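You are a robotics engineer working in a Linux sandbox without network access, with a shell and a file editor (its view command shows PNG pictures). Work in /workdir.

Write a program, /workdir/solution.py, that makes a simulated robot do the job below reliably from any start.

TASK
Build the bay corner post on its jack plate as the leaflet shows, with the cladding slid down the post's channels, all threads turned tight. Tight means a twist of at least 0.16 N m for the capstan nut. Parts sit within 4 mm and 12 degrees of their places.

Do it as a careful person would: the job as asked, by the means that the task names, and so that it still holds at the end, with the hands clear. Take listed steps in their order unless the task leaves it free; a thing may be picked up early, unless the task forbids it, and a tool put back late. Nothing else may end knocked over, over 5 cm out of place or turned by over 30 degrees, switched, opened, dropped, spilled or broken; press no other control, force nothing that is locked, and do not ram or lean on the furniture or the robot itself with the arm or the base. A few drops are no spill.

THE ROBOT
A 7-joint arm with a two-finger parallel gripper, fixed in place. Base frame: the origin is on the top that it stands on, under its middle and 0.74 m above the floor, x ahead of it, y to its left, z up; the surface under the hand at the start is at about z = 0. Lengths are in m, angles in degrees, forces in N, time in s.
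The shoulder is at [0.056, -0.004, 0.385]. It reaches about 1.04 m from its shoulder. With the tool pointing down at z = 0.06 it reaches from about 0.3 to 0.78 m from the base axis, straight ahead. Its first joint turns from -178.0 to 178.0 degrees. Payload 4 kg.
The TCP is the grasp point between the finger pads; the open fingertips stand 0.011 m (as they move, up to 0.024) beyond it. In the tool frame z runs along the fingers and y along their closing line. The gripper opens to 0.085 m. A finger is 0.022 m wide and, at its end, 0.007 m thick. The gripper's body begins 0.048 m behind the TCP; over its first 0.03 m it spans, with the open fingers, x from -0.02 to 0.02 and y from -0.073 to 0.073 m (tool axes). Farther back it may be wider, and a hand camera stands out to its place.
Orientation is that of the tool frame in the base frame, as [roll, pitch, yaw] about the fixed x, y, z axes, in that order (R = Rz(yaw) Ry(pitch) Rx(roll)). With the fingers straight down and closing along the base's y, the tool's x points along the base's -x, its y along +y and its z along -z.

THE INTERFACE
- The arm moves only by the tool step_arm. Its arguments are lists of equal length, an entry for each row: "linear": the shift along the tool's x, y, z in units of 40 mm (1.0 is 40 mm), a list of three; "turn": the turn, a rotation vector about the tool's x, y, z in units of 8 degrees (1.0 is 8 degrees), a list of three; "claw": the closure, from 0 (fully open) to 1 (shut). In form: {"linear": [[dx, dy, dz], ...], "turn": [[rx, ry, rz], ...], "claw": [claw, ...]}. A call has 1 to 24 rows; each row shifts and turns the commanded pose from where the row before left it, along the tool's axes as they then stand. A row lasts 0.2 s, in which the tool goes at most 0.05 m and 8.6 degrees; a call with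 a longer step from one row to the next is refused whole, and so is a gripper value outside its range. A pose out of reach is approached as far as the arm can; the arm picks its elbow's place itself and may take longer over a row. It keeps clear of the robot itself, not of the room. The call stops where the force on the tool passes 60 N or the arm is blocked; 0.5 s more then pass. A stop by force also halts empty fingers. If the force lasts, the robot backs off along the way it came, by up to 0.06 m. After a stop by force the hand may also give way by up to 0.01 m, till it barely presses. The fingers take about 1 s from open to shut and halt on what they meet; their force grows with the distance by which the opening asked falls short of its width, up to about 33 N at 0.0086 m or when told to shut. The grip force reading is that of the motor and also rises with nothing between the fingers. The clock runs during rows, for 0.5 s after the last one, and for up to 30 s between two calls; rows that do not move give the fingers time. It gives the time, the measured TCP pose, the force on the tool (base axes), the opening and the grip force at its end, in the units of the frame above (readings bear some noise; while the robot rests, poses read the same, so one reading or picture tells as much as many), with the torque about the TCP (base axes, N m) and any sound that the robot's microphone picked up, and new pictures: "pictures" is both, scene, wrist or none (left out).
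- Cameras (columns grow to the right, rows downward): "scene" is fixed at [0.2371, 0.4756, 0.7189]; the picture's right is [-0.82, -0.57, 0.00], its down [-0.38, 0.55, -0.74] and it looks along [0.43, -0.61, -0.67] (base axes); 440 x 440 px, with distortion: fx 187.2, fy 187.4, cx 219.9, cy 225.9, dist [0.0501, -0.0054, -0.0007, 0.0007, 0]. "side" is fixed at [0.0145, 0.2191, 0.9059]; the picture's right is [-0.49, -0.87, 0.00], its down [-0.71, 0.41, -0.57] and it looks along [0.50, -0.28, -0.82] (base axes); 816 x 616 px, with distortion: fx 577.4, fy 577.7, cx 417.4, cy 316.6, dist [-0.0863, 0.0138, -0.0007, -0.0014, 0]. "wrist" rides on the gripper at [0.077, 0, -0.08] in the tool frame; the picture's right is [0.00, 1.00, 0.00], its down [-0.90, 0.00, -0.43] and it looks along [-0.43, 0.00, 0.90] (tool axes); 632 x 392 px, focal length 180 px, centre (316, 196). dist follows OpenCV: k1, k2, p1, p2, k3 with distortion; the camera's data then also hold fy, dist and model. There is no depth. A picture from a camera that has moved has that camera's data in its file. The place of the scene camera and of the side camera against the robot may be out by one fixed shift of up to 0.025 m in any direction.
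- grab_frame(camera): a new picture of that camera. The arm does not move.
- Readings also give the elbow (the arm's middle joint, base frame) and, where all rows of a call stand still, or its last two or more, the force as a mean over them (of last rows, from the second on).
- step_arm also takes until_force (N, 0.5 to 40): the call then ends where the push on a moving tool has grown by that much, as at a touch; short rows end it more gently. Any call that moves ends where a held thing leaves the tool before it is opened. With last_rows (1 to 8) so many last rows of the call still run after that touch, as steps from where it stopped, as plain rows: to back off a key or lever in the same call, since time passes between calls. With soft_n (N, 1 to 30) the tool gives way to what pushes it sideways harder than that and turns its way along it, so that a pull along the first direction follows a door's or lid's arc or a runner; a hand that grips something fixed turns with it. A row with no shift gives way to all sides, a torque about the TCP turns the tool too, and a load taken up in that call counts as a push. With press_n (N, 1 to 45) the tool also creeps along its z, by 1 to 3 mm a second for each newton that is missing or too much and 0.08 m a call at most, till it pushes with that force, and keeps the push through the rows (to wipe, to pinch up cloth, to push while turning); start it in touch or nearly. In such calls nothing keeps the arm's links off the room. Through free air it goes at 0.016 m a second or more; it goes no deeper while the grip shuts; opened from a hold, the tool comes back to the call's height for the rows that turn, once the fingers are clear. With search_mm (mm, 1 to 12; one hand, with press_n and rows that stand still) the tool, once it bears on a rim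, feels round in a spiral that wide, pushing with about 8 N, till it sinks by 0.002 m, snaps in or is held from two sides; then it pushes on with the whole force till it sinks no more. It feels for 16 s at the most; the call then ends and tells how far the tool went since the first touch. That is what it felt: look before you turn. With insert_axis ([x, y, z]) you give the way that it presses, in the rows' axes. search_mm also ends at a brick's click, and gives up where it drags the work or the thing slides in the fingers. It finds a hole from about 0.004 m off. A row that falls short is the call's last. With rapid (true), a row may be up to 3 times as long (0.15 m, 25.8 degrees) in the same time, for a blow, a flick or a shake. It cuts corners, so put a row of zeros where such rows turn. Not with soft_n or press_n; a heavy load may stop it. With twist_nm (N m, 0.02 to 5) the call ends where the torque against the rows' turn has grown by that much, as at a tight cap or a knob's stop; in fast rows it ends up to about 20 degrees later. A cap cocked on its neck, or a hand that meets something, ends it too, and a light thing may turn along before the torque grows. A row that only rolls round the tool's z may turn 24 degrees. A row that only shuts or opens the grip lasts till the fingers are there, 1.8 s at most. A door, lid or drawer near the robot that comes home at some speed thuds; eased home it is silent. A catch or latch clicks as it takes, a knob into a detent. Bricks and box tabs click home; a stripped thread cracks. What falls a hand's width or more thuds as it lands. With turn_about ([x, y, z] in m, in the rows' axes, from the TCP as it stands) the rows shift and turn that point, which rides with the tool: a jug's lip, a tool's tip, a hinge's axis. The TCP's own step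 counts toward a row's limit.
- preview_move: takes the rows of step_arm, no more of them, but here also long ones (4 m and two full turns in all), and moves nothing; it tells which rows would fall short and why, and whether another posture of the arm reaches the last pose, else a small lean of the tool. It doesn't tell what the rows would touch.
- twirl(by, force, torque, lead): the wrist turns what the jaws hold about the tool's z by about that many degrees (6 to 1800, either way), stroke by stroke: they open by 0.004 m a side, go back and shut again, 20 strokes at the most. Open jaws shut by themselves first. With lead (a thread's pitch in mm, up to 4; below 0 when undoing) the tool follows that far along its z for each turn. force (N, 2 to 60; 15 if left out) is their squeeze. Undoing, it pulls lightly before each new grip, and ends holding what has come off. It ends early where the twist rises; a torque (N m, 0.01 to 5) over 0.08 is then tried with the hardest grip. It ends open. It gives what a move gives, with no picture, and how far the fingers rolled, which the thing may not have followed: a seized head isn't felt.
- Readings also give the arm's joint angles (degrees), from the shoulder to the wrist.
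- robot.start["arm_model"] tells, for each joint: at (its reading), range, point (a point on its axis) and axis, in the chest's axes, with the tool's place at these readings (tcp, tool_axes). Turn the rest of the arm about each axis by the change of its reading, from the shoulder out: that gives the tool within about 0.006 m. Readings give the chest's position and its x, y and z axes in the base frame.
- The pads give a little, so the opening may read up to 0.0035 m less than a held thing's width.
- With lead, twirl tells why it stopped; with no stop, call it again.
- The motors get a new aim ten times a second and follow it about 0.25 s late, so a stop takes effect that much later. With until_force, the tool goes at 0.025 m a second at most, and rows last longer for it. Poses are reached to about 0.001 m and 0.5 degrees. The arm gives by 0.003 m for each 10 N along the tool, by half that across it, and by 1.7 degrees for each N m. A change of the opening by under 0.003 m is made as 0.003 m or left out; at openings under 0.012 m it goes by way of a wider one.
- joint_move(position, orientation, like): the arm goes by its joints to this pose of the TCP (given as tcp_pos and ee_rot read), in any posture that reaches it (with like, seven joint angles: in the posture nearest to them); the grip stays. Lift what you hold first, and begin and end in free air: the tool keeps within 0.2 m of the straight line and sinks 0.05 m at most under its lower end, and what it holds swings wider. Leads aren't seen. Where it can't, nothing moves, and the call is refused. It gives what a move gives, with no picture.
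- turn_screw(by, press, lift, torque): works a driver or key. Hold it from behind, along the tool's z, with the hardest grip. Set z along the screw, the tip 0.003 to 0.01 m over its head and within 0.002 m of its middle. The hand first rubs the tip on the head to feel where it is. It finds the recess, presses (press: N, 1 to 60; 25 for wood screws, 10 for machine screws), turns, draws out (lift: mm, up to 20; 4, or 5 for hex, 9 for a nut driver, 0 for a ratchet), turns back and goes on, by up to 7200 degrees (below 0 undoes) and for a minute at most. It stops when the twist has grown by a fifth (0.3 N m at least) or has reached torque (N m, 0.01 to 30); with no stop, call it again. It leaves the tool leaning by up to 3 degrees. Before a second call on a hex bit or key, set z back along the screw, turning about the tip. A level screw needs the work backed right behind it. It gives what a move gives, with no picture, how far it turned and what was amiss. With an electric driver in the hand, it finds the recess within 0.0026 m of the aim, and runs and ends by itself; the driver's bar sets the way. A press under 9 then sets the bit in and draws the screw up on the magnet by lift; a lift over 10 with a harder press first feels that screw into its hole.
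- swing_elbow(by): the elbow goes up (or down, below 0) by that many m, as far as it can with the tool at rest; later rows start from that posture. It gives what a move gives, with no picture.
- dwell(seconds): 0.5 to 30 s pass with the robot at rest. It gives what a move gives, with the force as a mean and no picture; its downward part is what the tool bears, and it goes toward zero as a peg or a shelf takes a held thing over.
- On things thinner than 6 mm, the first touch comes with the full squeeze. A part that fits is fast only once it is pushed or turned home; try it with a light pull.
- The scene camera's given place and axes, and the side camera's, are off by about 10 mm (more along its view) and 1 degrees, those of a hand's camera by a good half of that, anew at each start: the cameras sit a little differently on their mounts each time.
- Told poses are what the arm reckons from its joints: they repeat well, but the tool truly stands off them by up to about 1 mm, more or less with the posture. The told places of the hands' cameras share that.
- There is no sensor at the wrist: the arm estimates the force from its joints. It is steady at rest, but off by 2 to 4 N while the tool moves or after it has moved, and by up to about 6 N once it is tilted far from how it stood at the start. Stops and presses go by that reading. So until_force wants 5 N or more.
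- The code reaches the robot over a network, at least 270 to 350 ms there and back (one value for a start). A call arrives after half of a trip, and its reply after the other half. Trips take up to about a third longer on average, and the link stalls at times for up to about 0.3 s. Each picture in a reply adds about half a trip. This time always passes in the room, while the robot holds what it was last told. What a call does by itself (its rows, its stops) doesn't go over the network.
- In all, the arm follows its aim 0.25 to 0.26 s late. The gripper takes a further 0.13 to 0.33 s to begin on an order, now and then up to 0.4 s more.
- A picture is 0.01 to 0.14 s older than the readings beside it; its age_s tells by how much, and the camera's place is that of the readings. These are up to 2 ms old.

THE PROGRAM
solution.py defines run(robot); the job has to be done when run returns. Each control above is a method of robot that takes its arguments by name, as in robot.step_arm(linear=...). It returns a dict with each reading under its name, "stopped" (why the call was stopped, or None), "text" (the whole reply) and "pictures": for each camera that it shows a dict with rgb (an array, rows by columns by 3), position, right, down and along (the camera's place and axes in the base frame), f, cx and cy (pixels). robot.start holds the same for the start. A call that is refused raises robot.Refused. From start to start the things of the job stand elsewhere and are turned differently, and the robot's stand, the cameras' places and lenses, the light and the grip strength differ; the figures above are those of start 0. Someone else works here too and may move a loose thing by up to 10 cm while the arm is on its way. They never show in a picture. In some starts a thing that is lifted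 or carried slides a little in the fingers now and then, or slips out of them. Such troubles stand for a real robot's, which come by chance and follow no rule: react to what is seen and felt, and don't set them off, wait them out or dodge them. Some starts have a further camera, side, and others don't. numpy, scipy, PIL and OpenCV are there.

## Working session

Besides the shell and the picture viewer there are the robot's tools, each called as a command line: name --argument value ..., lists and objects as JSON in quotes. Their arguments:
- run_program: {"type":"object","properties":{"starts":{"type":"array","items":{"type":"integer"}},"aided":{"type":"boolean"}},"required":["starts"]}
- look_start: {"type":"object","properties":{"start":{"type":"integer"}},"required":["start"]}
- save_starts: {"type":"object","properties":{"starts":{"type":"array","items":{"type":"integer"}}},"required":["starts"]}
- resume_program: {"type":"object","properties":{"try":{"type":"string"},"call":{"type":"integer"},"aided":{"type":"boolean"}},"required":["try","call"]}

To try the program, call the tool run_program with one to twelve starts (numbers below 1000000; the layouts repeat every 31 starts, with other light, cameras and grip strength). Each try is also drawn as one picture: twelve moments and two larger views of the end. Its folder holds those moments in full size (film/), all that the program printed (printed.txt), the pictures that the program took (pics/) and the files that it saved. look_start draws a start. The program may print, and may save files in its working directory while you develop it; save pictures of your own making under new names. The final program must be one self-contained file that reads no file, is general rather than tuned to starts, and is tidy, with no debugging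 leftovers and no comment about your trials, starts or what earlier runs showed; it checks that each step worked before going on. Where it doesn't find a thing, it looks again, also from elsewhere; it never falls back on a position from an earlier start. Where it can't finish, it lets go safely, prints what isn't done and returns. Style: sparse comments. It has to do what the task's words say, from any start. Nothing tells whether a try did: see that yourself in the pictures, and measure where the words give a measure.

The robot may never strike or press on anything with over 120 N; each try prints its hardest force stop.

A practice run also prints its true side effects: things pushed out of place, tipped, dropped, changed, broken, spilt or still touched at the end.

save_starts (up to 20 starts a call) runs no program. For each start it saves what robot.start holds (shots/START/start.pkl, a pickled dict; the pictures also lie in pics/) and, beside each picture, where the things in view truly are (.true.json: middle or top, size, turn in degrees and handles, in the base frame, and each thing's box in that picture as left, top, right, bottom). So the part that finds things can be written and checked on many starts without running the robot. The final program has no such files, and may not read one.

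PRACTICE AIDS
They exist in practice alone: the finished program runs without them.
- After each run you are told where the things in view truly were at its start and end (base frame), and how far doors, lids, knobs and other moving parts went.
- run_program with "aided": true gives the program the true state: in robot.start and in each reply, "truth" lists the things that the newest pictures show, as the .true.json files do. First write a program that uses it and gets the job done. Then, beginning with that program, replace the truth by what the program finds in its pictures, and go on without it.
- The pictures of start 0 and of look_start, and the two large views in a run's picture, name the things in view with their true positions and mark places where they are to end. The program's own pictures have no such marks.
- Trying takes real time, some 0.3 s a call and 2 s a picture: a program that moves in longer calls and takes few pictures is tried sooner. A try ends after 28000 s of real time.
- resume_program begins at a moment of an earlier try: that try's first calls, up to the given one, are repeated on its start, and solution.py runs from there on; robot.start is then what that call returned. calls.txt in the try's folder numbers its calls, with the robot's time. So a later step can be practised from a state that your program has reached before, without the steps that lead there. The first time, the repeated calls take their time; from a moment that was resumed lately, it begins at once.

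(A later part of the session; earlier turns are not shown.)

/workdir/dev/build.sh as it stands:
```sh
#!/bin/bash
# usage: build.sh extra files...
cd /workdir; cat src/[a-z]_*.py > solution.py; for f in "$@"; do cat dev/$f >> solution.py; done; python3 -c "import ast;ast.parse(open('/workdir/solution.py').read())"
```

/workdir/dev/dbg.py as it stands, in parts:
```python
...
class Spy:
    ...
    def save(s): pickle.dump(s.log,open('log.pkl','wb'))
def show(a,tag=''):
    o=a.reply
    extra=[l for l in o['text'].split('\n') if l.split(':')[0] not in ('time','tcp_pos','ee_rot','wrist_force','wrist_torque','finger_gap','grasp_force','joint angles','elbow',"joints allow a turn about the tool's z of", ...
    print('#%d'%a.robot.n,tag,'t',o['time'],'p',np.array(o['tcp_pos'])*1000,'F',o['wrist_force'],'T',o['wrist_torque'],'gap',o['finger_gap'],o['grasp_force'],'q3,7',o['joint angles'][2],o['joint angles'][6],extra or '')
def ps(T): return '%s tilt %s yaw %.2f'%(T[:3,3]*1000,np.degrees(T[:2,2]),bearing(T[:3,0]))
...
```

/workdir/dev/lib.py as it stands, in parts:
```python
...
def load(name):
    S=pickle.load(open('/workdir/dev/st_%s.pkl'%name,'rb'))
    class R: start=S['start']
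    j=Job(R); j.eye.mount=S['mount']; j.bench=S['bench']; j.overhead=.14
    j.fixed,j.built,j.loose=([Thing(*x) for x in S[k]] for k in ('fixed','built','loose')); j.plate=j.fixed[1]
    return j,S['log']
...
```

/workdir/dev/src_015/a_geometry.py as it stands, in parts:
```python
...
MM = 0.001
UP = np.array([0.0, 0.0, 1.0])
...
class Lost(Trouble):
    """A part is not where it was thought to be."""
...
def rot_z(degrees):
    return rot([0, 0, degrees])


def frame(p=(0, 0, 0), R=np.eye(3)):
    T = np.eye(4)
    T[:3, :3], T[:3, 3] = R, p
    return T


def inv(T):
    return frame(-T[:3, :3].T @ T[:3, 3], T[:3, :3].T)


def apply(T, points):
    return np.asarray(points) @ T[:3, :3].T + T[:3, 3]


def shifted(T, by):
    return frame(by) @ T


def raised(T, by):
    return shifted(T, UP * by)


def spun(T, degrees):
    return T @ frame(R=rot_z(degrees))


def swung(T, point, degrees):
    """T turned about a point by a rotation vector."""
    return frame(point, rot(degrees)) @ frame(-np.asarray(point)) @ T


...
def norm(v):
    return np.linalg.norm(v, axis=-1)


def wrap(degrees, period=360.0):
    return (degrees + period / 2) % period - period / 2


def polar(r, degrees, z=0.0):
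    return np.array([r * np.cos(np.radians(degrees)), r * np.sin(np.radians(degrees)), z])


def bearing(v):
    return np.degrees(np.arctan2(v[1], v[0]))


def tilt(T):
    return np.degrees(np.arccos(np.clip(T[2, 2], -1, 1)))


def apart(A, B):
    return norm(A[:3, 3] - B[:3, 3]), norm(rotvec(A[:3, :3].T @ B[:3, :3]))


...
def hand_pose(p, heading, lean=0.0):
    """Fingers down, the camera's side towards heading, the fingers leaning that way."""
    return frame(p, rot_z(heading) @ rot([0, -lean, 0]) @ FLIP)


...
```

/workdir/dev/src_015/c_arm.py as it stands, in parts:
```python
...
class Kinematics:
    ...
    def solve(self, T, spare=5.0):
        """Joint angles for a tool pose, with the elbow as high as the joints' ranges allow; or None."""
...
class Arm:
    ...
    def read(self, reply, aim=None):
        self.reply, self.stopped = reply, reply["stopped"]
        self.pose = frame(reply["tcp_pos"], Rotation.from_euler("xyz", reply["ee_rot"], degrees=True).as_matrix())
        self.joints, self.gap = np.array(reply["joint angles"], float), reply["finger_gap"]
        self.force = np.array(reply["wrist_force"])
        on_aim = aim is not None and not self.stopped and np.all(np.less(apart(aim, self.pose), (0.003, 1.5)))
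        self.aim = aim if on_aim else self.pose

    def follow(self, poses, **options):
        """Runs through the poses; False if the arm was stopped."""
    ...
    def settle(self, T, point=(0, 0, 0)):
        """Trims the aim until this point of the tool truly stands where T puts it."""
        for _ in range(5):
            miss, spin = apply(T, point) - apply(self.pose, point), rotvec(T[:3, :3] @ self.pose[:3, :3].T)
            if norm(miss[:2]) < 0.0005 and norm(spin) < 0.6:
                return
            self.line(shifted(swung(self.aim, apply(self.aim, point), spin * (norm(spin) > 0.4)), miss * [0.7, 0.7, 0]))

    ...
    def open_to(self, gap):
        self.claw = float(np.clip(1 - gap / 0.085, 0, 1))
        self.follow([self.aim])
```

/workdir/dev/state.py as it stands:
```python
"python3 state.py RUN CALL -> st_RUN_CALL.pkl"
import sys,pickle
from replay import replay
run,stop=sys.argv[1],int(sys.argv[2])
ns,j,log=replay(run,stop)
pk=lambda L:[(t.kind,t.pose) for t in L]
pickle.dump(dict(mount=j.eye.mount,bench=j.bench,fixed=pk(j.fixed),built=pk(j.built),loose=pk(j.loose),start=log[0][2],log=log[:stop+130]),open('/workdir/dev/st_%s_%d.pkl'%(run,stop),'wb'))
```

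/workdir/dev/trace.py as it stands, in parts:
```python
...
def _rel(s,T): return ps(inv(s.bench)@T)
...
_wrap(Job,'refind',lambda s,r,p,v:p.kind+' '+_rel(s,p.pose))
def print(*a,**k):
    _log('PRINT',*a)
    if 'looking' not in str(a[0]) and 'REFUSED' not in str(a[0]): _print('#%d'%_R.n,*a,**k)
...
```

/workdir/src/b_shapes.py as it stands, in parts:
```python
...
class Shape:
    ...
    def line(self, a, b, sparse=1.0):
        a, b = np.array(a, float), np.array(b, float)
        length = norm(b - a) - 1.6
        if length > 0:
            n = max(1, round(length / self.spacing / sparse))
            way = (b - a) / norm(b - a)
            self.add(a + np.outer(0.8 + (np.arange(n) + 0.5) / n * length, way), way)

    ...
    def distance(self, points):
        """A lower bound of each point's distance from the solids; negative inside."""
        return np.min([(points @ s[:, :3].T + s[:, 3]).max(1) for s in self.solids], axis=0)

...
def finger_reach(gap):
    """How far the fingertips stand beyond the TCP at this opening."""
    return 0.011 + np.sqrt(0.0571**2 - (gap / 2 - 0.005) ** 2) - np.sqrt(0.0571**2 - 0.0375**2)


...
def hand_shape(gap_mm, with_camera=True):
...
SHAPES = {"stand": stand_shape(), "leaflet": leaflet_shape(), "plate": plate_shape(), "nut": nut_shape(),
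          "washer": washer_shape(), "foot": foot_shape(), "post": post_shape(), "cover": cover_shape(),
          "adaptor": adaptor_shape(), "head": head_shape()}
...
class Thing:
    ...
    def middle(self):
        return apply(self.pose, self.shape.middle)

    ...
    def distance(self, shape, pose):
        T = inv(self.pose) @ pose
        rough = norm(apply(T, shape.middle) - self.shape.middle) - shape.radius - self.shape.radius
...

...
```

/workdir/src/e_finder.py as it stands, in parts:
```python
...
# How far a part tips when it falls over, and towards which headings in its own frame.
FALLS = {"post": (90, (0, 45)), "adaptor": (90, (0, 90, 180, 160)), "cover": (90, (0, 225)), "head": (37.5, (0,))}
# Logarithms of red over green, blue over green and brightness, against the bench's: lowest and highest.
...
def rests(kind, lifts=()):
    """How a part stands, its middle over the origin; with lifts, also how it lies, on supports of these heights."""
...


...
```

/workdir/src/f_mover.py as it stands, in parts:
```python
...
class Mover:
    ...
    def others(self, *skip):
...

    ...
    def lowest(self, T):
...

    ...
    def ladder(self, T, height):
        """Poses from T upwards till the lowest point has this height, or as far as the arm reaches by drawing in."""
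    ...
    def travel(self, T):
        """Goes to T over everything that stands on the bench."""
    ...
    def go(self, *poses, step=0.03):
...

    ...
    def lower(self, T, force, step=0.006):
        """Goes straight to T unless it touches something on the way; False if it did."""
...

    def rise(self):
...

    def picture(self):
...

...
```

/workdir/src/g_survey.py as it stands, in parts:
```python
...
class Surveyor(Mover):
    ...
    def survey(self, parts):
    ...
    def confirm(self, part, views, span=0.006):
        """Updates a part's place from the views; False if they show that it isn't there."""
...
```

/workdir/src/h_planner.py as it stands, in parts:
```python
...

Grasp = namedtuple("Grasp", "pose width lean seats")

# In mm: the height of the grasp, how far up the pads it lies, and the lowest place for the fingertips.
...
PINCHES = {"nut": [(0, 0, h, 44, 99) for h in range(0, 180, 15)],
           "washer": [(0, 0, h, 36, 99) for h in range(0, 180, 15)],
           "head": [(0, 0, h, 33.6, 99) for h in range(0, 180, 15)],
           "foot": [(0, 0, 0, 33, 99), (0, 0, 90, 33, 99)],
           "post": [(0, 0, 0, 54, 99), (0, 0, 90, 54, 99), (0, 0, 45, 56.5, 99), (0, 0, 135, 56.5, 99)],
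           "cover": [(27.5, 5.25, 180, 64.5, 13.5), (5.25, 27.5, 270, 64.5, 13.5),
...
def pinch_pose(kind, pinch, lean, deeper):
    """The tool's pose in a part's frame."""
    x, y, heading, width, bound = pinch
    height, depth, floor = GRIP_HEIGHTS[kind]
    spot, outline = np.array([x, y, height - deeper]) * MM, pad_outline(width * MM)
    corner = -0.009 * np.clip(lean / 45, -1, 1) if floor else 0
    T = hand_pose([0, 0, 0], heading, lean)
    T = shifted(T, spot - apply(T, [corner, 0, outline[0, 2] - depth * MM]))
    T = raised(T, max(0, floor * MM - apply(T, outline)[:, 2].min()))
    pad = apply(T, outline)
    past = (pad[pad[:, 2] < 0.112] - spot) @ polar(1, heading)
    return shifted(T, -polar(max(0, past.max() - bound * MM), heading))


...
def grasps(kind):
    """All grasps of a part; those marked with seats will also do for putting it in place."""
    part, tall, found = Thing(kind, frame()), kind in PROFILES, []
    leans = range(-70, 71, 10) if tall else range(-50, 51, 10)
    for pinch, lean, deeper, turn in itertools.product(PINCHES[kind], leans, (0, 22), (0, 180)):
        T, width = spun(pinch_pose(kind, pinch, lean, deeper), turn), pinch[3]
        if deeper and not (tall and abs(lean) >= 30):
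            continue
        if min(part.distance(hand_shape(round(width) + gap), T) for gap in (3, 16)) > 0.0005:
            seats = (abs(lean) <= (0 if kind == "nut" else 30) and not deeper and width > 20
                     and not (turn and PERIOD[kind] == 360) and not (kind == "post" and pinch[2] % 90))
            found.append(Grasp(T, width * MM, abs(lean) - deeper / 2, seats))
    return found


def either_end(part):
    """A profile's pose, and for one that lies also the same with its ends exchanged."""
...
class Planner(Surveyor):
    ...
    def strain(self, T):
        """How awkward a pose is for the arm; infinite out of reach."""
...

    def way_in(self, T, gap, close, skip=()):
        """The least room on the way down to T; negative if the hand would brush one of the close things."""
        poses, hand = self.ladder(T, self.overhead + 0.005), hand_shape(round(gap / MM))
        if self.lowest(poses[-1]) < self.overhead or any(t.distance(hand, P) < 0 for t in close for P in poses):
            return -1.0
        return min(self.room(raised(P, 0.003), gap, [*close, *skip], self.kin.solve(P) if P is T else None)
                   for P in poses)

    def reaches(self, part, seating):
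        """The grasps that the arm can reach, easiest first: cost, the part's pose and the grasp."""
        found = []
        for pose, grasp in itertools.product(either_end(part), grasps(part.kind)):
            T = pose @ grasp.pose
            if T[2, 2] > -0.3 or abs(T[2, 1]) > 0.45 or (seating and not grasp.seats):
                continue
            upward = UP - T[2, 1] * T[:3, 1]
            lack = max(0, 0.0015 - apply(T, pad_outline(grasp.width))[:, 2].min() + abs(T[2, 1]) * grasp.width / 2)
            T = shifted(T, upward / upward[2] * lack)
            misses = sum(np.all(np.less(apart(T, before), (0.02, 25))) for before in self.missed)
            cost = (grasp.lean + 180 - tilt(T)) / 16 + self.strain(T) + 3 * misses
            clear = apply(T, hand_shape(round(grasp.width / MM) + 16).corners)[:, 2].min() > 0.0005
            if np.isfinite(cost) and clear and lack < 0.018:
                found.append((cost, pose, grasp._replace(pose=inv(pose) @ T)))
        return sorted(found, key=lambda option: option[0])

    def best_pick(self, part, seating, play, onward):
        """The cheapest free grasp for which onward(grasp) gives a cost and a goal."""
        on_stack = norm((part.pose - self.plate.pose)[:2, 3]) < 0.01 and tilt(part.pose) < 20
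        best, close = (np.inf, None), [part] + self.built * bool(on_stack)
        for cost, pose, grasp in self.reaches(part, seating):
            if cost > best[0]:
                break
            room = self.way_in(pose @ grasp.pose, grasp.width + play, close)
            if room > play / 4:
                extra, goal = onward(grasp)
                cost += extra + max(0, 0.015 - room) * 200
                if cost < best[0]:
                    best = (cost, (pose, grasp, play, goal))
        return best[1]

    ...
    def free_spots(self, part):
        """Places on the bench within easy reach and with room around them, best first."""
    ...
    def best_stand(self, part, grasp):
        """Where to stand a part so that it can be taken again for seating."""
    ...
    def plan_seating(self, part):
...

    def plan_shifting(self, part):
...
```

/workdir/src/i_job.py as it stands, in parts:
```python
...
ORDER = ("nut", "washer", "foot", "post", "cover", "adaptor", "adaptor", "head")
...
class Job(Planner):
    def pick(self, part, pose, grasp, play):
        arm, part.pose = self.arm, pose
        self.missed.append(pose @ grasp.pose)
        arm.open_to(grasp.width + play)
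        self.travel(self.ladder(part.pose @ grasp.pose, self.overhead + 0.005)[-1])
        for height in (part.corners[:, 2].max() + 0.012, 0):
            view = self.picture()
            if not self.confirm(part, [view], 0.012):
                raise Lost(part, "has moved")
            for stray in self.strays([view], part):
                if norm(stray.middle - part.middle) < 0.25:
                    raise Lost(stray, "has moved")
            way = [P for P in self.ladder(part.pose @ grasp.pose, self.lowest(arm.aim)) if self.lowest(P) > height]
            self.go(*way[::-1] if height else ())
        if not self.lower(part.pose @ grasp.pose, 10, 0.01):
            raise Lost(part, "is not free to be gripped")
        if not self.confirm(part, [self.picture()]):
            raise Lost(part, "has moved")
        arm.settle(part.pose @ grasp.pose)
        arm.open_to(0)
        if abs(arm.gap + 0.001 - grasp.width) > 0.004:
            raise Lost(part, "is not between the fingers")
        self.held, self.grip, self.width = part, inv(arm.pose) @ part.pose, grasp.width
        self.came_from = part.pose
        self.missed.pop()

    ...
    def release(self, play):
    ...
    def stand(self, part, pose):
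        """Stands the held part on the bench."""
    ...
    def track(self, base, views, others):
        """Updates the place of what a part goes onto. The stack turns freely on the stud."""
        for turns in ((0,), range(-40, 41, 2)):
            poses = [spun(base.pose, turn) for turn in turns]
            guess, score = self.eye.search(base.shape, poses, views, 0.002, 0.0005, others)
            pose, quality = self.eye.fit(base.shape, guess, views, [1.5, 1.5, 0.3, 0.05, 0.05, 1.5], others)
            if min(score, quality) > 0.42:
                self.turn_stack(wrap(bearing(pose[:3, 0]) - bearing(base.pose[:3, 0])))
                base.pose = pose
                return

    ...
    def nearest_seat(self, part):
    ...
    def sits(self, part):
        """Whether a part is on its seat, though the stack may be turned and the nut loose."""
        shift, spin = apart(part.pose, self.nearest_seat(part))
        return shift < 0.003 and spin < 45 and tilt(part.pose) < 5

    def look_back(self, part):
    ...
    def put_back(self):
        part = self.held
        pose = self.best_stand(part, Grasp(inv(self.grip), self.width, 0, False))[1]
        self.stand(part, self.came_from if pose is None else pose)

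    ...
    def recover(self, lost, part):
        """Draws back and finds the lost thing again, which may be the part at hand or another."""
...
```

View /workdir/runs/017_start19/film.png

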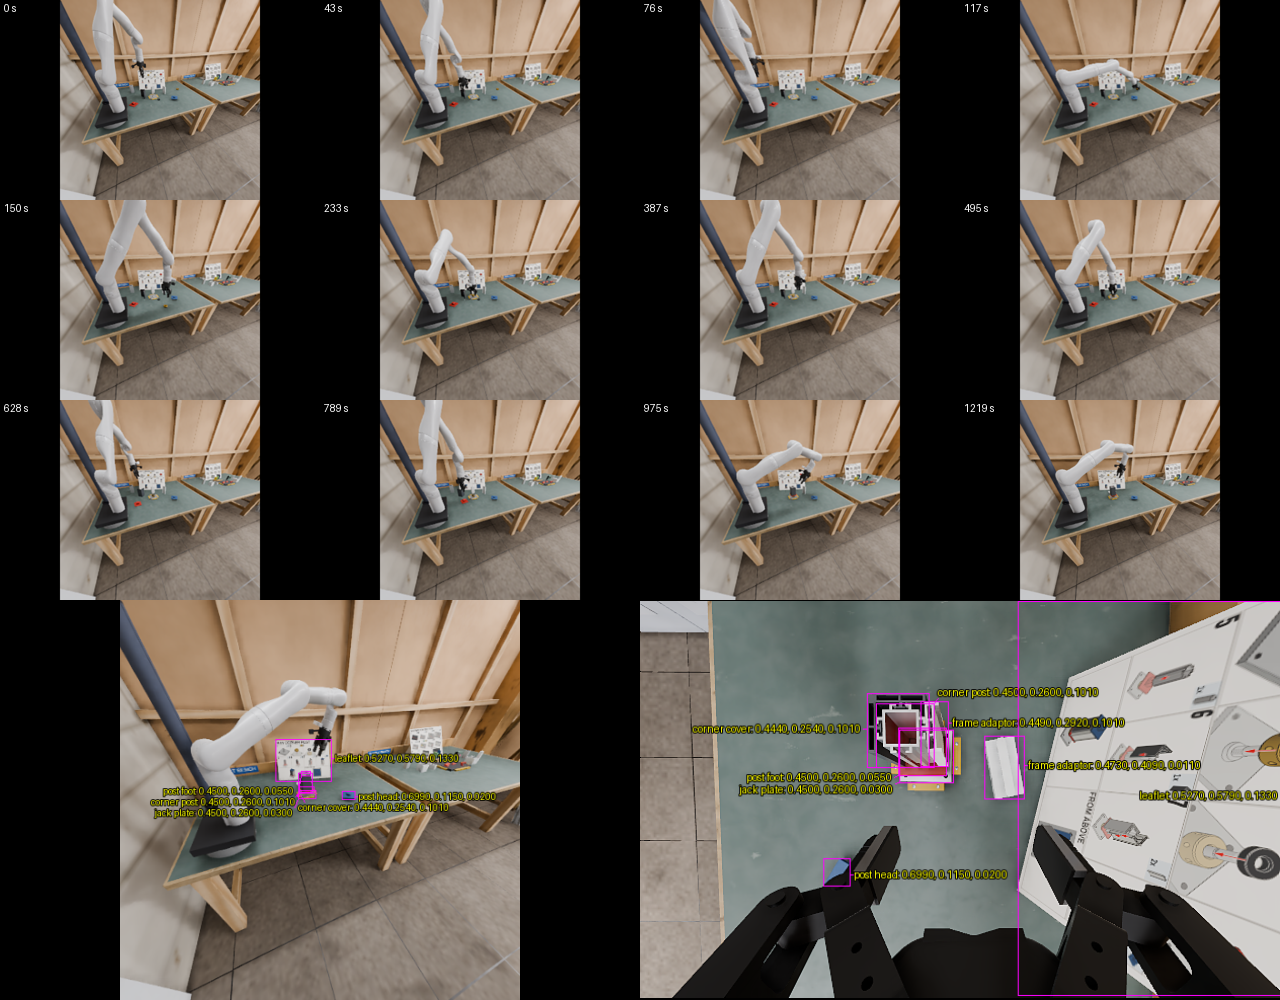

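```bash
cd /workdir/dev; sed -n '/^#48[0-9]/,$p' ../runs/017_start21/dbg.txt | cut -c1-160 | tail -22; sed -n '/^#1[4-8][0-9] /p' ../runs/017_start21/dbg.txt | cut -c1-160; (python3 state.py 017_start19 404 2>&1 | tail -3); cat > t32.py <<'E'
from lib import *
j,log=load('017_start19_404'); p=[t for t in j.loose if t.kind=='adaptor'][0]; print(ps(inv(j.bench)@p.pose),ps(inv(j.bench)@j.fixed[2].pose))
R=j.reaches(p,False); print(len(R),j.free_spots(p))
for c,P,g in R[:14]:
    T=P@g.pose; h=hand_shape(round(g.width*1000)+16); L=j.ladder(T,.145)
    print('%.1f'%c,g.lean,g.width,round(180-tilt(T)),'%.3f'%j.way_in(T,g.width+.016,[p]),'%.3f'%j.way_in(T,g.width+.008,[p]),len(L),[(t.kind,round(t.distance(h,T)*1000)) for t in j.others() if t.distance(h,T)<.015],j.best_stand(p,g)[0])
E
python3 t32.py
```

```text
#492 pick head t 1332 z 50.1 F [0.7, 0.3, -1.3] gap 34.8 stop 
#495    grip head [0.74 0.74 0.74 0.74 0.74] d [ 0.21  0.56 -0.32] [-0.28 -0.2  -0.36] ERR [-1.2 -0.8 -0.5] tilt 0/0
#495 fit    post q0.75 s0.37 d [-0.19 -0.47  0.02] [ 0.  -0.   0.4]
#495 fit    post q0.75 s0.37 d [-0.19 -0.47  0.02] [ 0.  -0.   0.4]
#498    grip head [0.71 0.71 0.71 0.71 0.71] d [ 0.47 -0.07 -0.73] [-0.13  0.38  0.04] ERR [-0.6 -0.6  0.1] tilt 0/0
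#498 fit    post q0.00 s-1.00 d [0. 0. 0.] [0. 0. 0.]
#498 fit    post q0.60 s0.42 d [-0.42 -0.13  0.01] [0.  0.  0.1]
#498 turn_stack -9.9
#500 lower   8 t 1345 z 205.5 F [1.4, -1.0, -2.4] gap 34.8 stop stopped in row 3: the force on part z 155.9
#501 lower   12 t 1347 z 205.5 F [0.9, -1.4, -0.1] gap 34.8 stop stopped in row 3: the force on part z 155.9
#503    grip head [0.72 0.72 0.72 0.72 0.72] d [ 0.44  0.21 -0.08] [0.09 2.99 0.3 ] ERR [-1.3 -0.8 -0.1] tilt 3/3
#503 fit    post q0.45 s0.14 d [-0.05 -0.02  0.01] [-0.    0.    0.78]
#503 fit    post q0.53 s0.43 d [-0.26 -0.11  0.01] [-0.  -0.  -0.3]
#503 turn_stack 9.7
#510    grip head [0.67 0.67 0.67 0.67 0.67] d [-0.17 -0.14  0.23] [-0.24 -0.13 -0.2 ] ERR [-1.6 -0.3 -0.3] tilt 0/0
#510 fit    post q0.69 s0.22 d [ 0.16 -0.07 -0.01] [-0.   0.  -0.4]
#510 fit    post q0.72 s0.41 d [-0.22  0.01  0.01] [0.   0.   0.11]
#514 lower   8 t 1362 z 188.2 F [-0.1, -0.8, -2.5] gap 34.8 stop stopped in row 5: the force on part z 138.5
#514 insert head True [ -1.05  -0.54 138.45] tilt [-0.12  0.07] yaw 90.35
#517 fit    head q0.73 s0.74 d [ 0.42 -0.02 -0.12] [-0.04  0.48 -0.15]
#517 look_back head [ -0.45  -0.62 136.88] tilt [-0.36  0.31] yaw 90.11 ERR [-1.8 -0.3 -1.3] tilt 0/0
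PRINT The post is built.
#145 pick washer t 549 z 27.9 F [1.6, -1.2, -0.7] gap 33.3 stop 
#149    grip washer [0.71 0.76 0.76 0.78 0.76] d [-0.81 -0.48  1.02] [ 1.4   1.78 -0.25] ERR [-0.9 -1.   0.3] tilt 2/177
#149 fit    plate q0.79 s0.81 d [-0.1   0.16 -0.07] [-0.02  0.01 -0.11]
#151    grip washer [0.72 0.77 0.77 0.77 0.77] d [-1.97 -0.03  2.95] [ 0.85 -1.18 -0.16] ERR [-3.4 -0.5 -1.5] tilt 2/177
#151 fit    plate q0.79 s0.81 d [0.12 0.21 0.02] [-0.01  0.   -0.15]
#156 lower   8 t 565 z 60.1 F [-2.1, -1.7, 2.3] gap 33.3 stop  part z 30.2
#156 insert washer True [ 1.36 -1.62 30.15] tilt [-0.1   0.06] yaw 89.59
#160 fit    washer q0.68 s0.70 d [-1.43  0.05 -3.01] [-0.18 -0.29  0.  ]
#162 fit    washer q0.59 s0.77 d [ 0.06 -0.14  0.43] [0.25 0.08 0.  ]
#164 fit    washer q0.56 s0.81 d [ 0.1  -0.14 -0.02] [ 0.18  0.03 -0.  ]
#164 look_back RAISED Lost('the washer is not on its seat')
#174 fit    plate q0.78 s0.91 d [ 0.19 -0.04  1.81] [ 0.   -0.    0.13]
#174 fit    washer q0.69 s0.84 d [ 0.5  -0.09  0.2 ] [0.8  4.98 0.01]
#174 find_on_stack washer True m0.77 [-0.75  0.61 32.22] tilt [-2.95  4.08] yaw -0.04 ERR [-0.6 -1.   0.2] tilt 5/180
#174 plan_seating washer lean 0 w 36 play 16 goal 30
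#181 confirm   washer True m0.40 ERR [ 3.7 -0.8  0.2] tilt 5/180
#183 pick washer t 629 z 57.3 F [0.5, -0.3, -1.5] gap 35.5 stop 
#187    grip washer [0.19 0.57 0.56 0.8  0.78] d [-7.89  0.82  3.35] [-0.12  5.02 -0.06] ERR [-3.3 -0.9 -2.2] tilt 5/175
#187 fit    plate q0.75 s0.80 d [ 0.34  0.32 -0.53] [-0.   -0.    0.03]
#189    grip washer [0.79 0.8  0.78 0.8  0.79] d [-0.12 -0.02  0.27] [-0.1   0.03  0.01] ERR [-3.9 -1.  -2. ] tilt 0/179
#189 fit    plate q0.78 s0.85 d [-0.16 -0.12 -0.54] [ 0.   -0.    0.08]
[-31.67 138.1   43.54] tilt [56.18 11.26] yaw 43.95 [ 57.02 224.59   2.69] tilt [-0.05  0.12] yaw -12.58
0 [array([0.25, 0.37, 0.  ]), array([0.45, 0.05, 0.  ]), array([0.45, 0.  , 0.  ]), array([0.52, 0.  , 0.  ])]
```

```bash
cd /workdir; python3 - <<'E'
def sub(f,a,b):
    f='src/'+f; s=open(f).read(); assert s.count(a)==1,(f,a,s.count(a)); open(f,'w').write(s.replace(a,b))
sub('h_planner.py','''    return shifted(T, -polar(max(0, past.max() - bound * MM), heading))''','''    return T if lean < -30 else shifted(T, -polar(max(0, past.max() - bound * MM), heading))''')
sub('i_job.py','''        for turns in ((0,), range(-40, 41, 2)):
''','''        for turns, least in (((0,), 0.42), (range(-40, 41, 2), 0.58)):
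''')
sub('i_job.py','if min(score, quality) > 0.42:','if min(score, quality) > least:')
sub('i_job.py','''        shift, spin = apart(part.pose, self.nearest_seat(part))
        return shift < 0.003 and spin < 45 and tilt(part.pose) < 5
''','''        seat = self.nearest_seat(part)
        off = (part.pose - seat)[:3, 3]
        return norm(off[:2]) < 0.003 and abs(off[2]) < 0.0035 and tilt(part.pose) < 8 and apart(part.pose, seat)[1] < 45
''')
E
cd dev; cat > t33.py <<'E'
from lib import *
j,log=load('017_start19_404'); rng=np.random.default_rng(0); B=j.built
for kind in sys.argv[1:]:
  j.built=B[:{'post':3,'cover':4,'adaptor':5,'head':6}[kind]]
  for ri,rest in enumerate(rests(kind,(0,))):
    if ri==0: continue
    ok=0; fails=[]; t0=time.time(); n=0
    while n<24:
        P=j.bench@frame([rng.uniform(-.35,.35),rng.uniform(-.22,.17),0],rot_z(rng.uniform(0,360)))@rest
        p=Thing(kind,P); j.loose=[p]
        if min(t.distance(p.shape,P) for t in j.others(p))<0.001: continue
        n+=1
        pl=j.plan_seating(p) or j.plan_shifting(p)
        if pl: ok+=1
        else: fails.append('(%d r%.2f d%.0f%s)'%(len(j.reaches(p,False)),norm(p.middle[:2]),1000*min((t.distance(p.shape,P),t.kind) for t in j.others(p))[0],min((t.distance(p.shape,P),t.kind) for t in j.others(p))[1][:2]))
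    print(kind,ri,ok,'/',n,'%.0fs'%(time.time()-t0),' '.join(fails),flush=True)
E
(python3 t33.py adaptor > a.txt 2>&1 & python3 t33.py post cover head > b.txt 2>&1; wait); cat a.txt b.txt
```

```text
adaptor 1 23 / 24 15s (13 r0.37 d17pl)
adaptor 2 24 / 24 14s 
adaptor 3 22 / 24 10s (0 r0.83 d92le) (0 r0.82 d115le)
adaptor 4 0 / 24 1s (0 r0.77 d101le) (0 r0.61 d35pl) (0 r0.51 d44pl) (0 r0.81 d60le) (0 r0.78 d61le) (0 r0.65 d28pl) (0 r0.59 d2pl) (0 r0.36 d59pl) (0 r0.66 d40pl) (0 r0.38 d49st) (0 r0.44 d78le) (0 r0.59 d10pl) (0 r0.61 d46pl) (0 r0.60 d10pl) (0 r0.77 d198pl) (0 r0.70 d60pl) (0 r0.49 d76pl) (0 r0.67 d20pl) (0 r0.57 d32le) (0 r0.34 d28st) (0 r0.25 d31st) (0 r0.75 d141le) (0 r0.73 d82pl) (0 r0.29 d90st)
post 1 23 / 24 5s (13 r0.86 d2le)
post 2 23 / 24 5s (0 r0.87 d21le)
cover 1 22 / 24 8s (0 r0.83 d77le) (0 r0.82 d101le)
cover 2 0 / 24 0s (0 r0.77 d94le) (0 r0.61 d23pl) (0 r0.51 d29pl) (0 r0.81 d58le) (0 r0.78 d54le) (0 r0.65 d12pl) (0 r0.36 d46pl) (0 r0.66 d25pl) (0 r0.38 d36st) (0 r0.44 d69le) (0 r0.61 d31pl) (0 r0.60 d5pl) (0 r0.77 d190pl) (0 r0.70 d51pl) (0 r0.49 d67pl) (0 r0.67 d9pl) (0 r0.57 d17le) (0 r0.34 d22st) (0 r0.25 d16st) (0 r0.75 d134le) (0 r0.73 d74pl) (0 r0.29 d86st) (0 r0.52 d17pl) (0 r0.42 d51pl)
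head 1 24 / 24 11s 
```

```bash
cd /workdir; cat > dev/tent.py <<'E'

def run(robot):
    global _F,_R
    _F=open('dbg.txt','w',buffering=1); _R=Spy(robot)
    try:
        j=Job(_R); parts=[Thing(k) for k in ORDER]; j.survey(parts); p=parts[4]; a=j.arm
        pl=j.plan_shifting(p); j.pick(p,*pl[:3]); j.stand(p,pl[3]); j.confirm(p,[j.picture()],.012)
        a.open_to(0); d=p.pose[:3,:3]@polar(1,225); c=apply(p.pose,[.0346,.0346,.118]); h=bearing(d)
        h=min((h,h+180),key=lambda h:j.strain(hand_pose(c,h)))
        j.travel(hand_pose(c-d*.03+UP*.06,h)); j.go(hand_pose(c-d*.03,h)); a.line(hand_pose(c+d*.04-UP*.002,h),.005); j.rise(); a.open_to(.085)
        j.recover(p,parts[0]); print('cover',_rel(j,p.pose),np.degrees(np.arcsin(p.pose[2,:3])))
        pickle.dump(dict(mount=j.eye.mount,bench=j.bench,fixed=[(t.kind,t.pose) for t in j.fixed],loose=[(t.kind,t.pose) for t in j.loose],built=[]),open('state.pkl','wb'))
    finally: _R.save()
E
dev/build.sh dbg.py trace.py tent.py
```

```text
(no output)
```

run_program --starts '[4]' --aided true

```text
start 4: the program ran to its end; ended at 219 s after 76 calls; force stops 0; side effects: none; picture: runs/018_start4/film.png
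truly, at the start (base frame, m): thrust washer middle [0.441, 0.23, 0.004], turned -21.0 degrees; post foot middle [0.616, -0.039, 0.015], turned 23.0 degrees; corner post middle [0.76, 0.23, 0.055], turned -127.0 degrees; frame adaptor middle [0.539, -0.133, 0.055], turned 76.0 degrees; frame adaptor middle [0.462, -0.039, 0.055], turned 3.0 degrees; corner cover middle [0.704, 0.133, 0.055], turned -43.0 degrees; post head middle [0.301, -0.043, 0.02], turned -175.0 degrees; capstan nut middle [0.587, 0.205, 0.009], turned -120.0 degrees; leaflet middle [0.795, -0.109, 0.133], turned -136.0 degrees; jack plate middle [0.537, 0.099, 0.03], turned -135.0 degrees
truly, at the end (base frame, m): thrust washer middle [0.441, 0.23, 0.004], turned -21.0 degrees; post foot middle [0.616, -0.039, 0.015], turned 23.0 degrees; corner post middle [0.76, 0.23, 0.055], turned -127.0 degrees; frame adaptor middle [0.539, -0.133, 0.055], turned 76.0 degrees; frame adaptor middle [0.462, -0.039, 0.055], turned 3.0 degrees; corner cover middle [0.361, -0.213, 0.055], turned 141.0 degrees; post head middle [0.301, -0.043, 0.02], turned -175.0 degrees; capstan nut middle [0.587, 0.205, 0.009], turned -120.0 degrees
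#76 cover [339.94 101.28  -0.3 ] tilt [0.02 0.  ] yaw -84.44 [-0.   -0.02 89.98]
```

```bash
cd /workdir; tail -5 runs/018_start4/dbg.txt | cut -c1-150; grep plan_shift runs/018_start4/dbg.txt; sed -i 's/c+d\*.04-UP\*.002,h),.005/c+d*.09-UP*.01,h),.01/' dev/tent.py; dev/build.sh dbg.py trace.py tent.py
```

```text
#68 candidates cover (0, 0.008) [0.7  0.4  0.15 0.14] [339.91 101.35  -0.26] tilt [ 0.03 -0.01] yaw -84.41
#76 candidates cover (0, 0.008) [0.71 0.32 0.19 0.15] [339.94 101.28  -0.3 ] tilt [0.02 0.  ] yaw -84.44
#76 inspect cover 0.71 [339.94 101.28  -0.3 ] tilt [0.02 0.  ] yaw -84.44 ERR [ 0.8 -0.7 -0.3] tilt 0/0
#76 refind cover [339.94 101.28  -0.3 ] tilt [0.02 0.  ] yaw -84.44
PRINT cover [339.94 101.28  -0.3 ] tilt [0.02 0.  ] yaw -84.44 [-0.   -0.02 89.98]
#31 plan_shifting cover lean 0 w 64 play 16 goal [378.74  68.61   0.  ] tilt [0. 0.] yaw -85.02
```

run_program --starts '[4]' --aided true

```text
start 4: the program ran to its end; ended at 220 s after 76 calls; force stops 0; side effects: none; picture: runs/019_start4/film.png
truly, at the start (base frame, m): thrust washer middle [0.441, 0.23, 0.004], turned -21.0 degrees; post foot middle [0.616, -0.039, 0.015], turned 23.0 degrees; corner post middle [0.76, 0.23, 0.055], turned -127.0 degrees; frame adaptor middle [0.539, -0.133, 0.055], turned 76.0 degrees; frame adaptor middle [0.462, -0.039, 0.055], turned 3.0 degrees; corner cover middle [0.704, 0.133, 0.055], turned -43.0 degrees; post head middle [0.301, -0.043, 0.02], turned -175.0 degrees; capstan nut middle [0.587, 0.205, 0.009], turned -120.0 degrees; leaflet middle [0.795, -0.109, 0.133], turned -136.0 degrees; jack plate middle [0.537, 0.099, 0.03], turned -135.0 degrees
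truly, at the end (base frame, m): thrust washer middle [0.441, 0.23, 0.004], turned -21.0 degrees; post foot middle [0.616, -0.039, 0.015], turned 23.0 degrees; corner post middle [0.76, 0.23, 0.055], turned -127.0 degrees; frame adaptor middle [0.539, -0.133, 0.055], turned 76.0 degrees; frame adaptor middle [0.462, -0.039, 0.055], turned 3.0 degrees; corner cover middle [0.411, -0.21, 0.055], turned 140.0 degrees; post head middle [0.301, -0.043, 0.02], turned -175.0 degrees; capstan nut middle [0.587, 0.205, 0.009], turned -120.0 degrees; jack plate middle [0.537, 0.099, 0.03], turned -135.0 degrees
#76 cover [302.4  133.95  -0.34] tilt [0.11 0.08] yaw -84.72 [ 0.07 -0.12 89.86]
```

```bash
cd /workdir; python3 - <<'E'
s=open('dev/tent.py').read()
a=s.index('        pl=j.plan_shifting'); b=s.index('        j.recover')
s=s[:a]+'''        pl=j.plan_shifting(p); j.pick(p,*pl[:3]); G=pl[3]; d=G[:3,:3]@polar(1,225)
        G=raised(swung(G,G[:3,3],np.cross(UP,d)*42),.004); j.travel(G@inv(j.grip)); j.release(.02); a.follow([a.aim]*3); j.rise()
'''+s[b:]
open('dev/tent.py','w').write(s)
E
dev/build.sh dbg.py trace.py tent.py
```

```text
(no output)
```

run_program --starts '[4]' --aided true

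```text
start 4: the program ran to its end; ended at 192 s after 64 calls; force stops 0; side effects: none; picture: runs/020_start4/film.png
truly, at the start (base frame, m): thrust washer middle [0.441, 0.23, 0.004], turned -21.0 degrees; post foot middle [0.616, -0.039, 0.015], turned 23.0 degrees; corner post middle [0.76, 0.23, 0.055], turned -127.0 degrees; frame adaptor middle [0.539, -0.133, 0.055], turned 76.0 degrees; frame adaptor middle [0.462, -0.039, 0.055], turned 3.0 degrees; corner cover middle [0.704, 0.133, 0.055], turned -43.0 degrees; post head middle [0.301, -0.043, 0.02], turned -175.0 degrees; capstan nut middle [0.587, 0.205, 0.009], turned -120.0 degrees; leaflet middle [0.795, -0.109, 0.133], turned -136.0 degrees; jack plate middle [0.537, 0.099, 0.03], turned -135.0 degrees
truly, at the end (base frame, m): thrust washer middle [0.441, 0.23, 0.004], turned -21.0 degrees; post foot middle [0.616, -0.039, 0.015], turned 23.0 degrees; corner post middle [0.76, 0.23, 0.055], turned -127.0 degrees; frame adaptor middle [0.539, -0.133, 0.055], turned 76.0 degrees; frame adaptor middle [0.462, -0.039, 0.055], turned 3.0 degrees; corner cover middle [0.363, -0.208, 0.007], turned 101.0 degrees; post head middle [0.301, -0.043, 0.02], turned -175.0 degrees; capstan nut middle [0.587, 0.205, 0.009], turned -120.0 degrees
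#64 cover [295.15 124.49  -0.66] tilt [ 47.55 -31.95] yaw 55.31 [44.47 45.52 -0.81]
```

```bash
cd /workdir; python3 - <<'E'
import pickle,numpy as np
S=pickle.load(open('runs/020_start4/state.pkl','rb'))
P=[p for k,p in S['loose'] if k=='cover'][0]
open('dev/tent2.py','w').write('''
def run(robot):
    global _F,_R
    _F=open('dbg.txt','w',buffering=1); robot.start.setdefault('arm_model',%r); _R=Spy(robot)
    j=Job(_R); a=j.arm; j.overhead=.1; P=np.array(%r); c=apply(P,[.0275,.0275,.055])*[1,1,0]; h=bearing(P[:3,2])
    h=min((h,h+180),key=lambda h:abs(wrap(h-bearing(a.pose[:3,0]))))
    a.open_to(.085)
    for th,z,y in ((0,.016,0),(0,.035,0)):
        T=hand_pose(c+UP*(z+finger_reach(2*(.0527-z))),h); a.open_to(2*(.0527-z)+.012)
        j.go(raised(T,.1),raised(T,.02)); print(j.lower(T,8)); a.open_to(0); show(a,'shut')
        a.line(raised(T,.004)); show(a,'up4'); a.line(raised(T,.012)); show(a,'up12'); a.follow([a.aim]*10); show(a,'wait')
        print([t for t in _R.grab_frame(camera='wrist')['truth'] if 'cover' in t['name']])
        a.line(T); a.open_to(.085); j.go(raised(T,.1))
    _R.save()
'''%(pickle.load(open('runs/020_start4/log.pkl','rb'))[0][2]['arm_model'],P.tolist()))
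E
sed -i 's/^def print(\*a,\*\*k):/def print(*a,**k):\n    if not a: return/' dev/trace.py; dev/build.sh dbg.py trace.py tent2.py
```

```text
(no output)
```

resume_program --try "020_start4" --call 64 --aided true

```text
start 4: the program ran to its end; ended at 232 s after 23 calls; force stops 0; side effects: none; picture: runs/021_start4/film.png
truly, at the start (base frame, m): thrust washer middle [0.441, 0.23, 0.004], turned -21.0 degrees; post foot middle [0.616, -0.039, 0.015], turned 23.0 degrees; corner post middle [0.76, 0.23, 0.055], turned -127.0 degrees; frame adaptor middle [0.539, -0.133, 0.055], turned 76.0 degrees; frame adaptor middle [0.462, -0.039, 0.055], turned 3.0 degrees; corner cover middle [0.704, 0.133, 0.055], turned -43.0 degrees; post head middle [0.301, -0.043, 0.02], turned -175.0 degrees; capstan nut middle [0.587, 0.205, 0.009], turned -120.0 degrees; leaflet middle [0.795, -0.109, 0.133], turned -136.0 degrees; jack plate middle [0.537, 0.099, 0.03], turned -135.0 degrees
truly, at the end (base frame, m): thrust washer middle [0.441, 0.23, 0.004], turned -21.0 degrees; post foot middle [0.616, -0.039, 0.015], turned 23.0 degrees; corner post middle [0.76, 0.23, 0.055], turned -127.0 degrees; frame adaptor middle [0.539, -0.133, 0.055], turned 76.0 degrees; frame adaptor middle [0.462, -0.039, 0.055], turned 3.0 degrees; corner cover middle [0.369, -0.234, 0.007], turned 101.0 degrees; post head middle [0.301, -0.043, 0.02], turned -175.0 degrees; capstan nut middle [0.587, 0.205, 0.009], turned -120.0 degrees; jack plate middle [0.537, 0.099, 0.03], turned -135.0 degrees; leaflet middle [0.795, -0.109, 0.133], turned -136.0 degrees
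#4 True
#5 #5 shut t 201.0 p [ 363.8 -208.7   37.4] F [-0.4, 2.5, 12.9] T [-0.11, 0.34, -0.11] gap 0.0635 33.9 q3,7 7.8 82.4 ['mean force: [-0.4, 1.59, 8.11]']
#6 #6 up4 t 202.0 p [ 364.  -208.8   37.5] F [-0.3, 1.6, 17.9] T [0.03, 0.33, -0.1] gap 0.0635 33.1 q3,7 8.8 81.9 
#7 #7 up12 t 203.8 p [ 363.8 -209.3   44.1] F [-0.6, 1.8, 13.1] T [0.02, 0.11, -0.09] gap 0.0545 32.3 q3,7 10.8 84.7 
#8 #8 wait t 206.8 p [ 363.8 -209.3   44.1] F [-0.2, 1.7, 12.6] T [0.03, 0.11, -0.11] gap 0.0545 32.9 q3,7 10.8 84.7 ['mean force: [-0.23, 1.66, 12.64]']
#9 [{'name': 'corner cover', 'centre': [0.363, -0.209, 0.007], 'size': [0.065, 0.065, 0.11], 'yaw': 101.0, 'tilt': 90, 'foot_top_z': [-0.039, 0.053]}]
#15 True
#16 #16 shut t 220.1 p [ 364.4 -210.2   65. ] F [-1.2, 1.5, 14.6] T [0.07, 0.17, -0.12] gap 0.0203 34.4 q3,7 13.8 82.3 ['mean force: [-0.76, 0.75, 6.48]']
#17 #17 up4 t 221.2 p [ 364.4 -210.2   65.1] F [-0.4, 0.6, 20.0] T [0.01, 0.22, -0.1] gap 0.0203 35.5 q3,7 13.8 82.3 
#18 #18 up12 t 222.4 p [ 363.3 -209.8   68.1] F [2.0, -2.3, 13.2] T [0.11, 0.15, -0.01] gap 0.0145 34.5 q3,7 13.9 82.0 
#19 #19 wait t 225.3 p [ 363.2 -209.7   68.1] F [1.8, -2.0, 13.5] T [0.1, 0.1, -0.02] gap 0.0145 35.0 q3,7 13.9 82.0 ['mean force: [1.87, -2.11, 13.43]']
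#20 [{'name': 'corner cover', 'centre': [0.365, -0.209, 0.007], 'size': [0.065, 0.065, 0.11], 'yaw': 101.0, 'tilt': 90, 'foot_top_z': [-0.039, 0.053]}]
```

```bash
cd /workdir; python3 - <<'E'
def sub(f,a,b):
    f='src/'+f; s=open(f).read(); assert s.count(a)==1,(f,a,s.count(a)); open(f,'w').write(s.replace(a,b))
sub('e_finder.py','(0, 90, 180, 160)','(0, 90, 180)')
H='h_planner.py'
sub(H,'''Grasp = namedtuple("Grasp", "pose width lean seats")
''','''# The pose is the tool's in the part's frame; the last stretch of the way in, slide, runs along the fingers.
Grasp = namedtuple("Grasp", "pose width lean seats slide", defaults=(0, False, 0.0))
''')
sub(H,'''    return found


def either_end''','''    return found + (end_grasps() if kind == "cover" else [])


def end_grasps():
    """For the cover with its ridge up: the pads' corners take a leg's wall at the open end."""
    found = []
    for (spot, heading), lean, turn in itertools.product((([32.5, 18, 102.5], 270), ([18, 32.5, 102.5], 180)),
                                                         (45, 52), (0, 180)):
        T = hand_pose([0, 0, 0], heading, lean)
        T = shifted(T, np.multiply(spot, MM) - apply(T, [-0.011, 0, finger_reach(0.01)]))
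        found.append(Grasp(spun(T, turn), 0.01, 120, False, 0.03))
    return found


def bite(shape, grasp):
    """The area in square mm over which the worse of the two pads bears on a part."""
    x, d = np.mgrid[-10:11:2, 1:38:2].reshape(2, -1) * MM
    pads = [np.c_[x, np.full_like(x, side * (grasp.width / 2 - MM)), finger_reach(grasp.width) - d] for side in (1, -1)]
    return 4 * min(np.sum(shape.distance(apply(grasp.pose, pad)) < 0.0005) for pad in pads)


def either_end''')
s=open('src/'+H).read()
a=s.index('    def reaches('); b=s.index('    def best_pick(')
s=s[:a]+'''    def reaches(self, part, seating):
        """The grasps that the arm can reach, easiest first: cost, the part's pose and the grasp."""
        found = []
        for pose, grasp in itertools.product(either_end(part), grasps(part.kind)):
            T = pose @ grasp.pose
            if T[2, 2] > -0.3 or abs(T[2, 1]) > (0.8 if grasp.slide else 0.45) or (seating and not grasp.seats):
                continue
            hands = [hand_shape(round(grasp.width / MM) + play) for play in (0, 16)]
            lack = max(0, 0.0015 - min(apply(T, hand.corners)[:, 2].min() for hand in hands))
            upward = UP - T[2, 1] * T[:3, 1]
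            T = shifted(T, upward / upward[2] * lack)
            grasp = grasp._replace(pose=inv(pose) @ T)
            misses = sum(np.all(np.less(apart(T, before), (0.02, 25))) for before in self.missed)
            cost = (grasp.lean + 180 - tilt(T)) / 16 + self.strain(T) + 3 * misses
            if np.isfinite(cost) and bite(part.shape, grasp) > (150 if lack > 0.003 else 30):
                found.append((cost, pose, grasp))
        return sorted(found, key=lambda option: option[0])

'''+s[b:]
open('src/'+H,'w').write(s)
sub(H,'''            room = self.way_in(pose @ grasp.pose, grasp.width + play, close)
''','''            room = self.way_in(pose @ grasp.pose, grasp.width + play, close, slide=grasp.slide)
''')
sub(H,'''    def way_in(self, T, gap, close, skip=()):''','''    def way_in(self, T, gap, close, skip=(), slide=0.0):''')
sub(H,'''        poses, hand = self.ladder(T, self.overhead + 0.005), hand_shape(round(gap / MM))
''','''        poses = [T] * bool(slide) + self.ladder(backed(T, slide), self.overhead + 0.005)
        hand = hand_shape(round(gap / MM))
''')
sub(H,'''self.kin.solve(P) if P is T else None)
                   for P in poses)''','''None if i else self.kin.solve(P))
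                   for i, P in enumerate(poses))''')
sub('a_geometry.py','''def spun(''','''def backed(T, by):
    return T @ frame([0, 0, -by])


def spun(''')
J='i_job.py'
sub(J,'''        self.travel(self.ladder(part.pose @ grasp.pose, self.overhead + 0.005)[-1])
        for height''','''        entry = backed(grasp.pose, grasp.slide)
        self.travel(self.ladder(part.pose @ entry, self.overhead + 0.005)[-1])
        for height''')
sub(J,'''self.ladder(part.pose @ grasp.pose, self.lowest(arm.aim))''','''self.ladder(part.pose @ entry, self.lowest(arm.aim))''')
sub(J,'''        if not self.lower(part.pose @ grasp.pose, 10, 0.01):
            raise Lost(part, "is not free to be gripped")
        if not self.confirm(part, [self.picture()]):
            raise Lost(part, "has moved")
        arm.settle(part.pose @ grasp.pose)
''','''        for stop in [entry] * bool(grasp.slide) + [grasp.pose]:
            if not self.lower(part.pose @ stop, 10, 0.01):
                raise Lost(part, "is not free to be gripped")
            if not self.confirm(part, [self.picture()]):
                raise Lost(part, "has moved")
            arm.settle(part.pose @ stop)
''')
sub(J,'Grasp(inv(self.grip), self.width, 0, False)','Grasp(inv(self.grip), self.width)')
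E
cd dev; cat > t34.py <<'E'
from lib import *
for k in PINCHES:
    b=np.array([bite(SHAPES[k],g) for g in grasps(k)]); s=np.array([g.seats for g in grasps(k)]); print(k,np.percentile(b,[0,10,50,100]),np.percentile(b[s],[0,50]),(b<=30).sum())
print([(bite(SHAPES['cover'],g),round(Thing('cover',frame()).distance(hand_shape(26),g.pose)*1000,1),round(Thing('cover',frame()).distance(hand_shape(13),g.pose)*1000,1)) for g in end_grasps()])
E
python3 t34.py; (python3 t33.py adaptor post > a.txt 2>&1 & python3 t33.py cover head > b.txt 2>&1; wait); cat a.txt b.txt | cut -c1-400
```

```text
nut [140. 140. 148. 196.] [196. 196.] 0
washer [40. 40. 44. 84.] [44. 56.] 0
head [132. 132. 160. 224.] [152. 176.] 0
foot [368. 368. 380. 440.] [380. 396.] 0
post [172.  172.4 264.  404. ] [348. 368.] 0
cover [ 60. 256. 304. 504.] [296. 308.] 0
adaptor [104. 116. 152. 468.] [184. 276.] 0
[(np.int64(60), np.float64(2.4), np.float64(1.5)), (np.int64(60), np.float64(2.4), np.float64(1.5)), (np.int64(68), np.float64(1.2), np.float64(1.5)), (np.int64(68), np.float64(1.2), np.float64(1.5)), (np.int64(60), np.float64(2.4), np.float64(1.5)), (np.int64(60), np.float64(2.4), np.float64(1.5)), (np.int64(68), np.float64(1.2), np.float64(1.5)), (np.int64(68), np.float64(1.2), np.float64(1.5))]
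adaptor 1 23 / 24 15s (14 r0.37 d17pl)
adaptor 2 24 / 24 14s 
adaptor 3 22 / 24 11s (0 r0.83 d92le) (0 r0.82 d115le)
post 1 23 / 24 5s (0 r0.81 d60le)
post 2 23 / 24 6s (0 r0.87 d32le)
cover 1 23 / 24 12s (0 r0.80 d105le)
cover 2 20 / 24 6s (8 r0.40 d56st) (8 r0.64 d4pl) (4 r0.77 d202pl) (10 r0.61 d6le)
head 1 24 / 24 6s 
```

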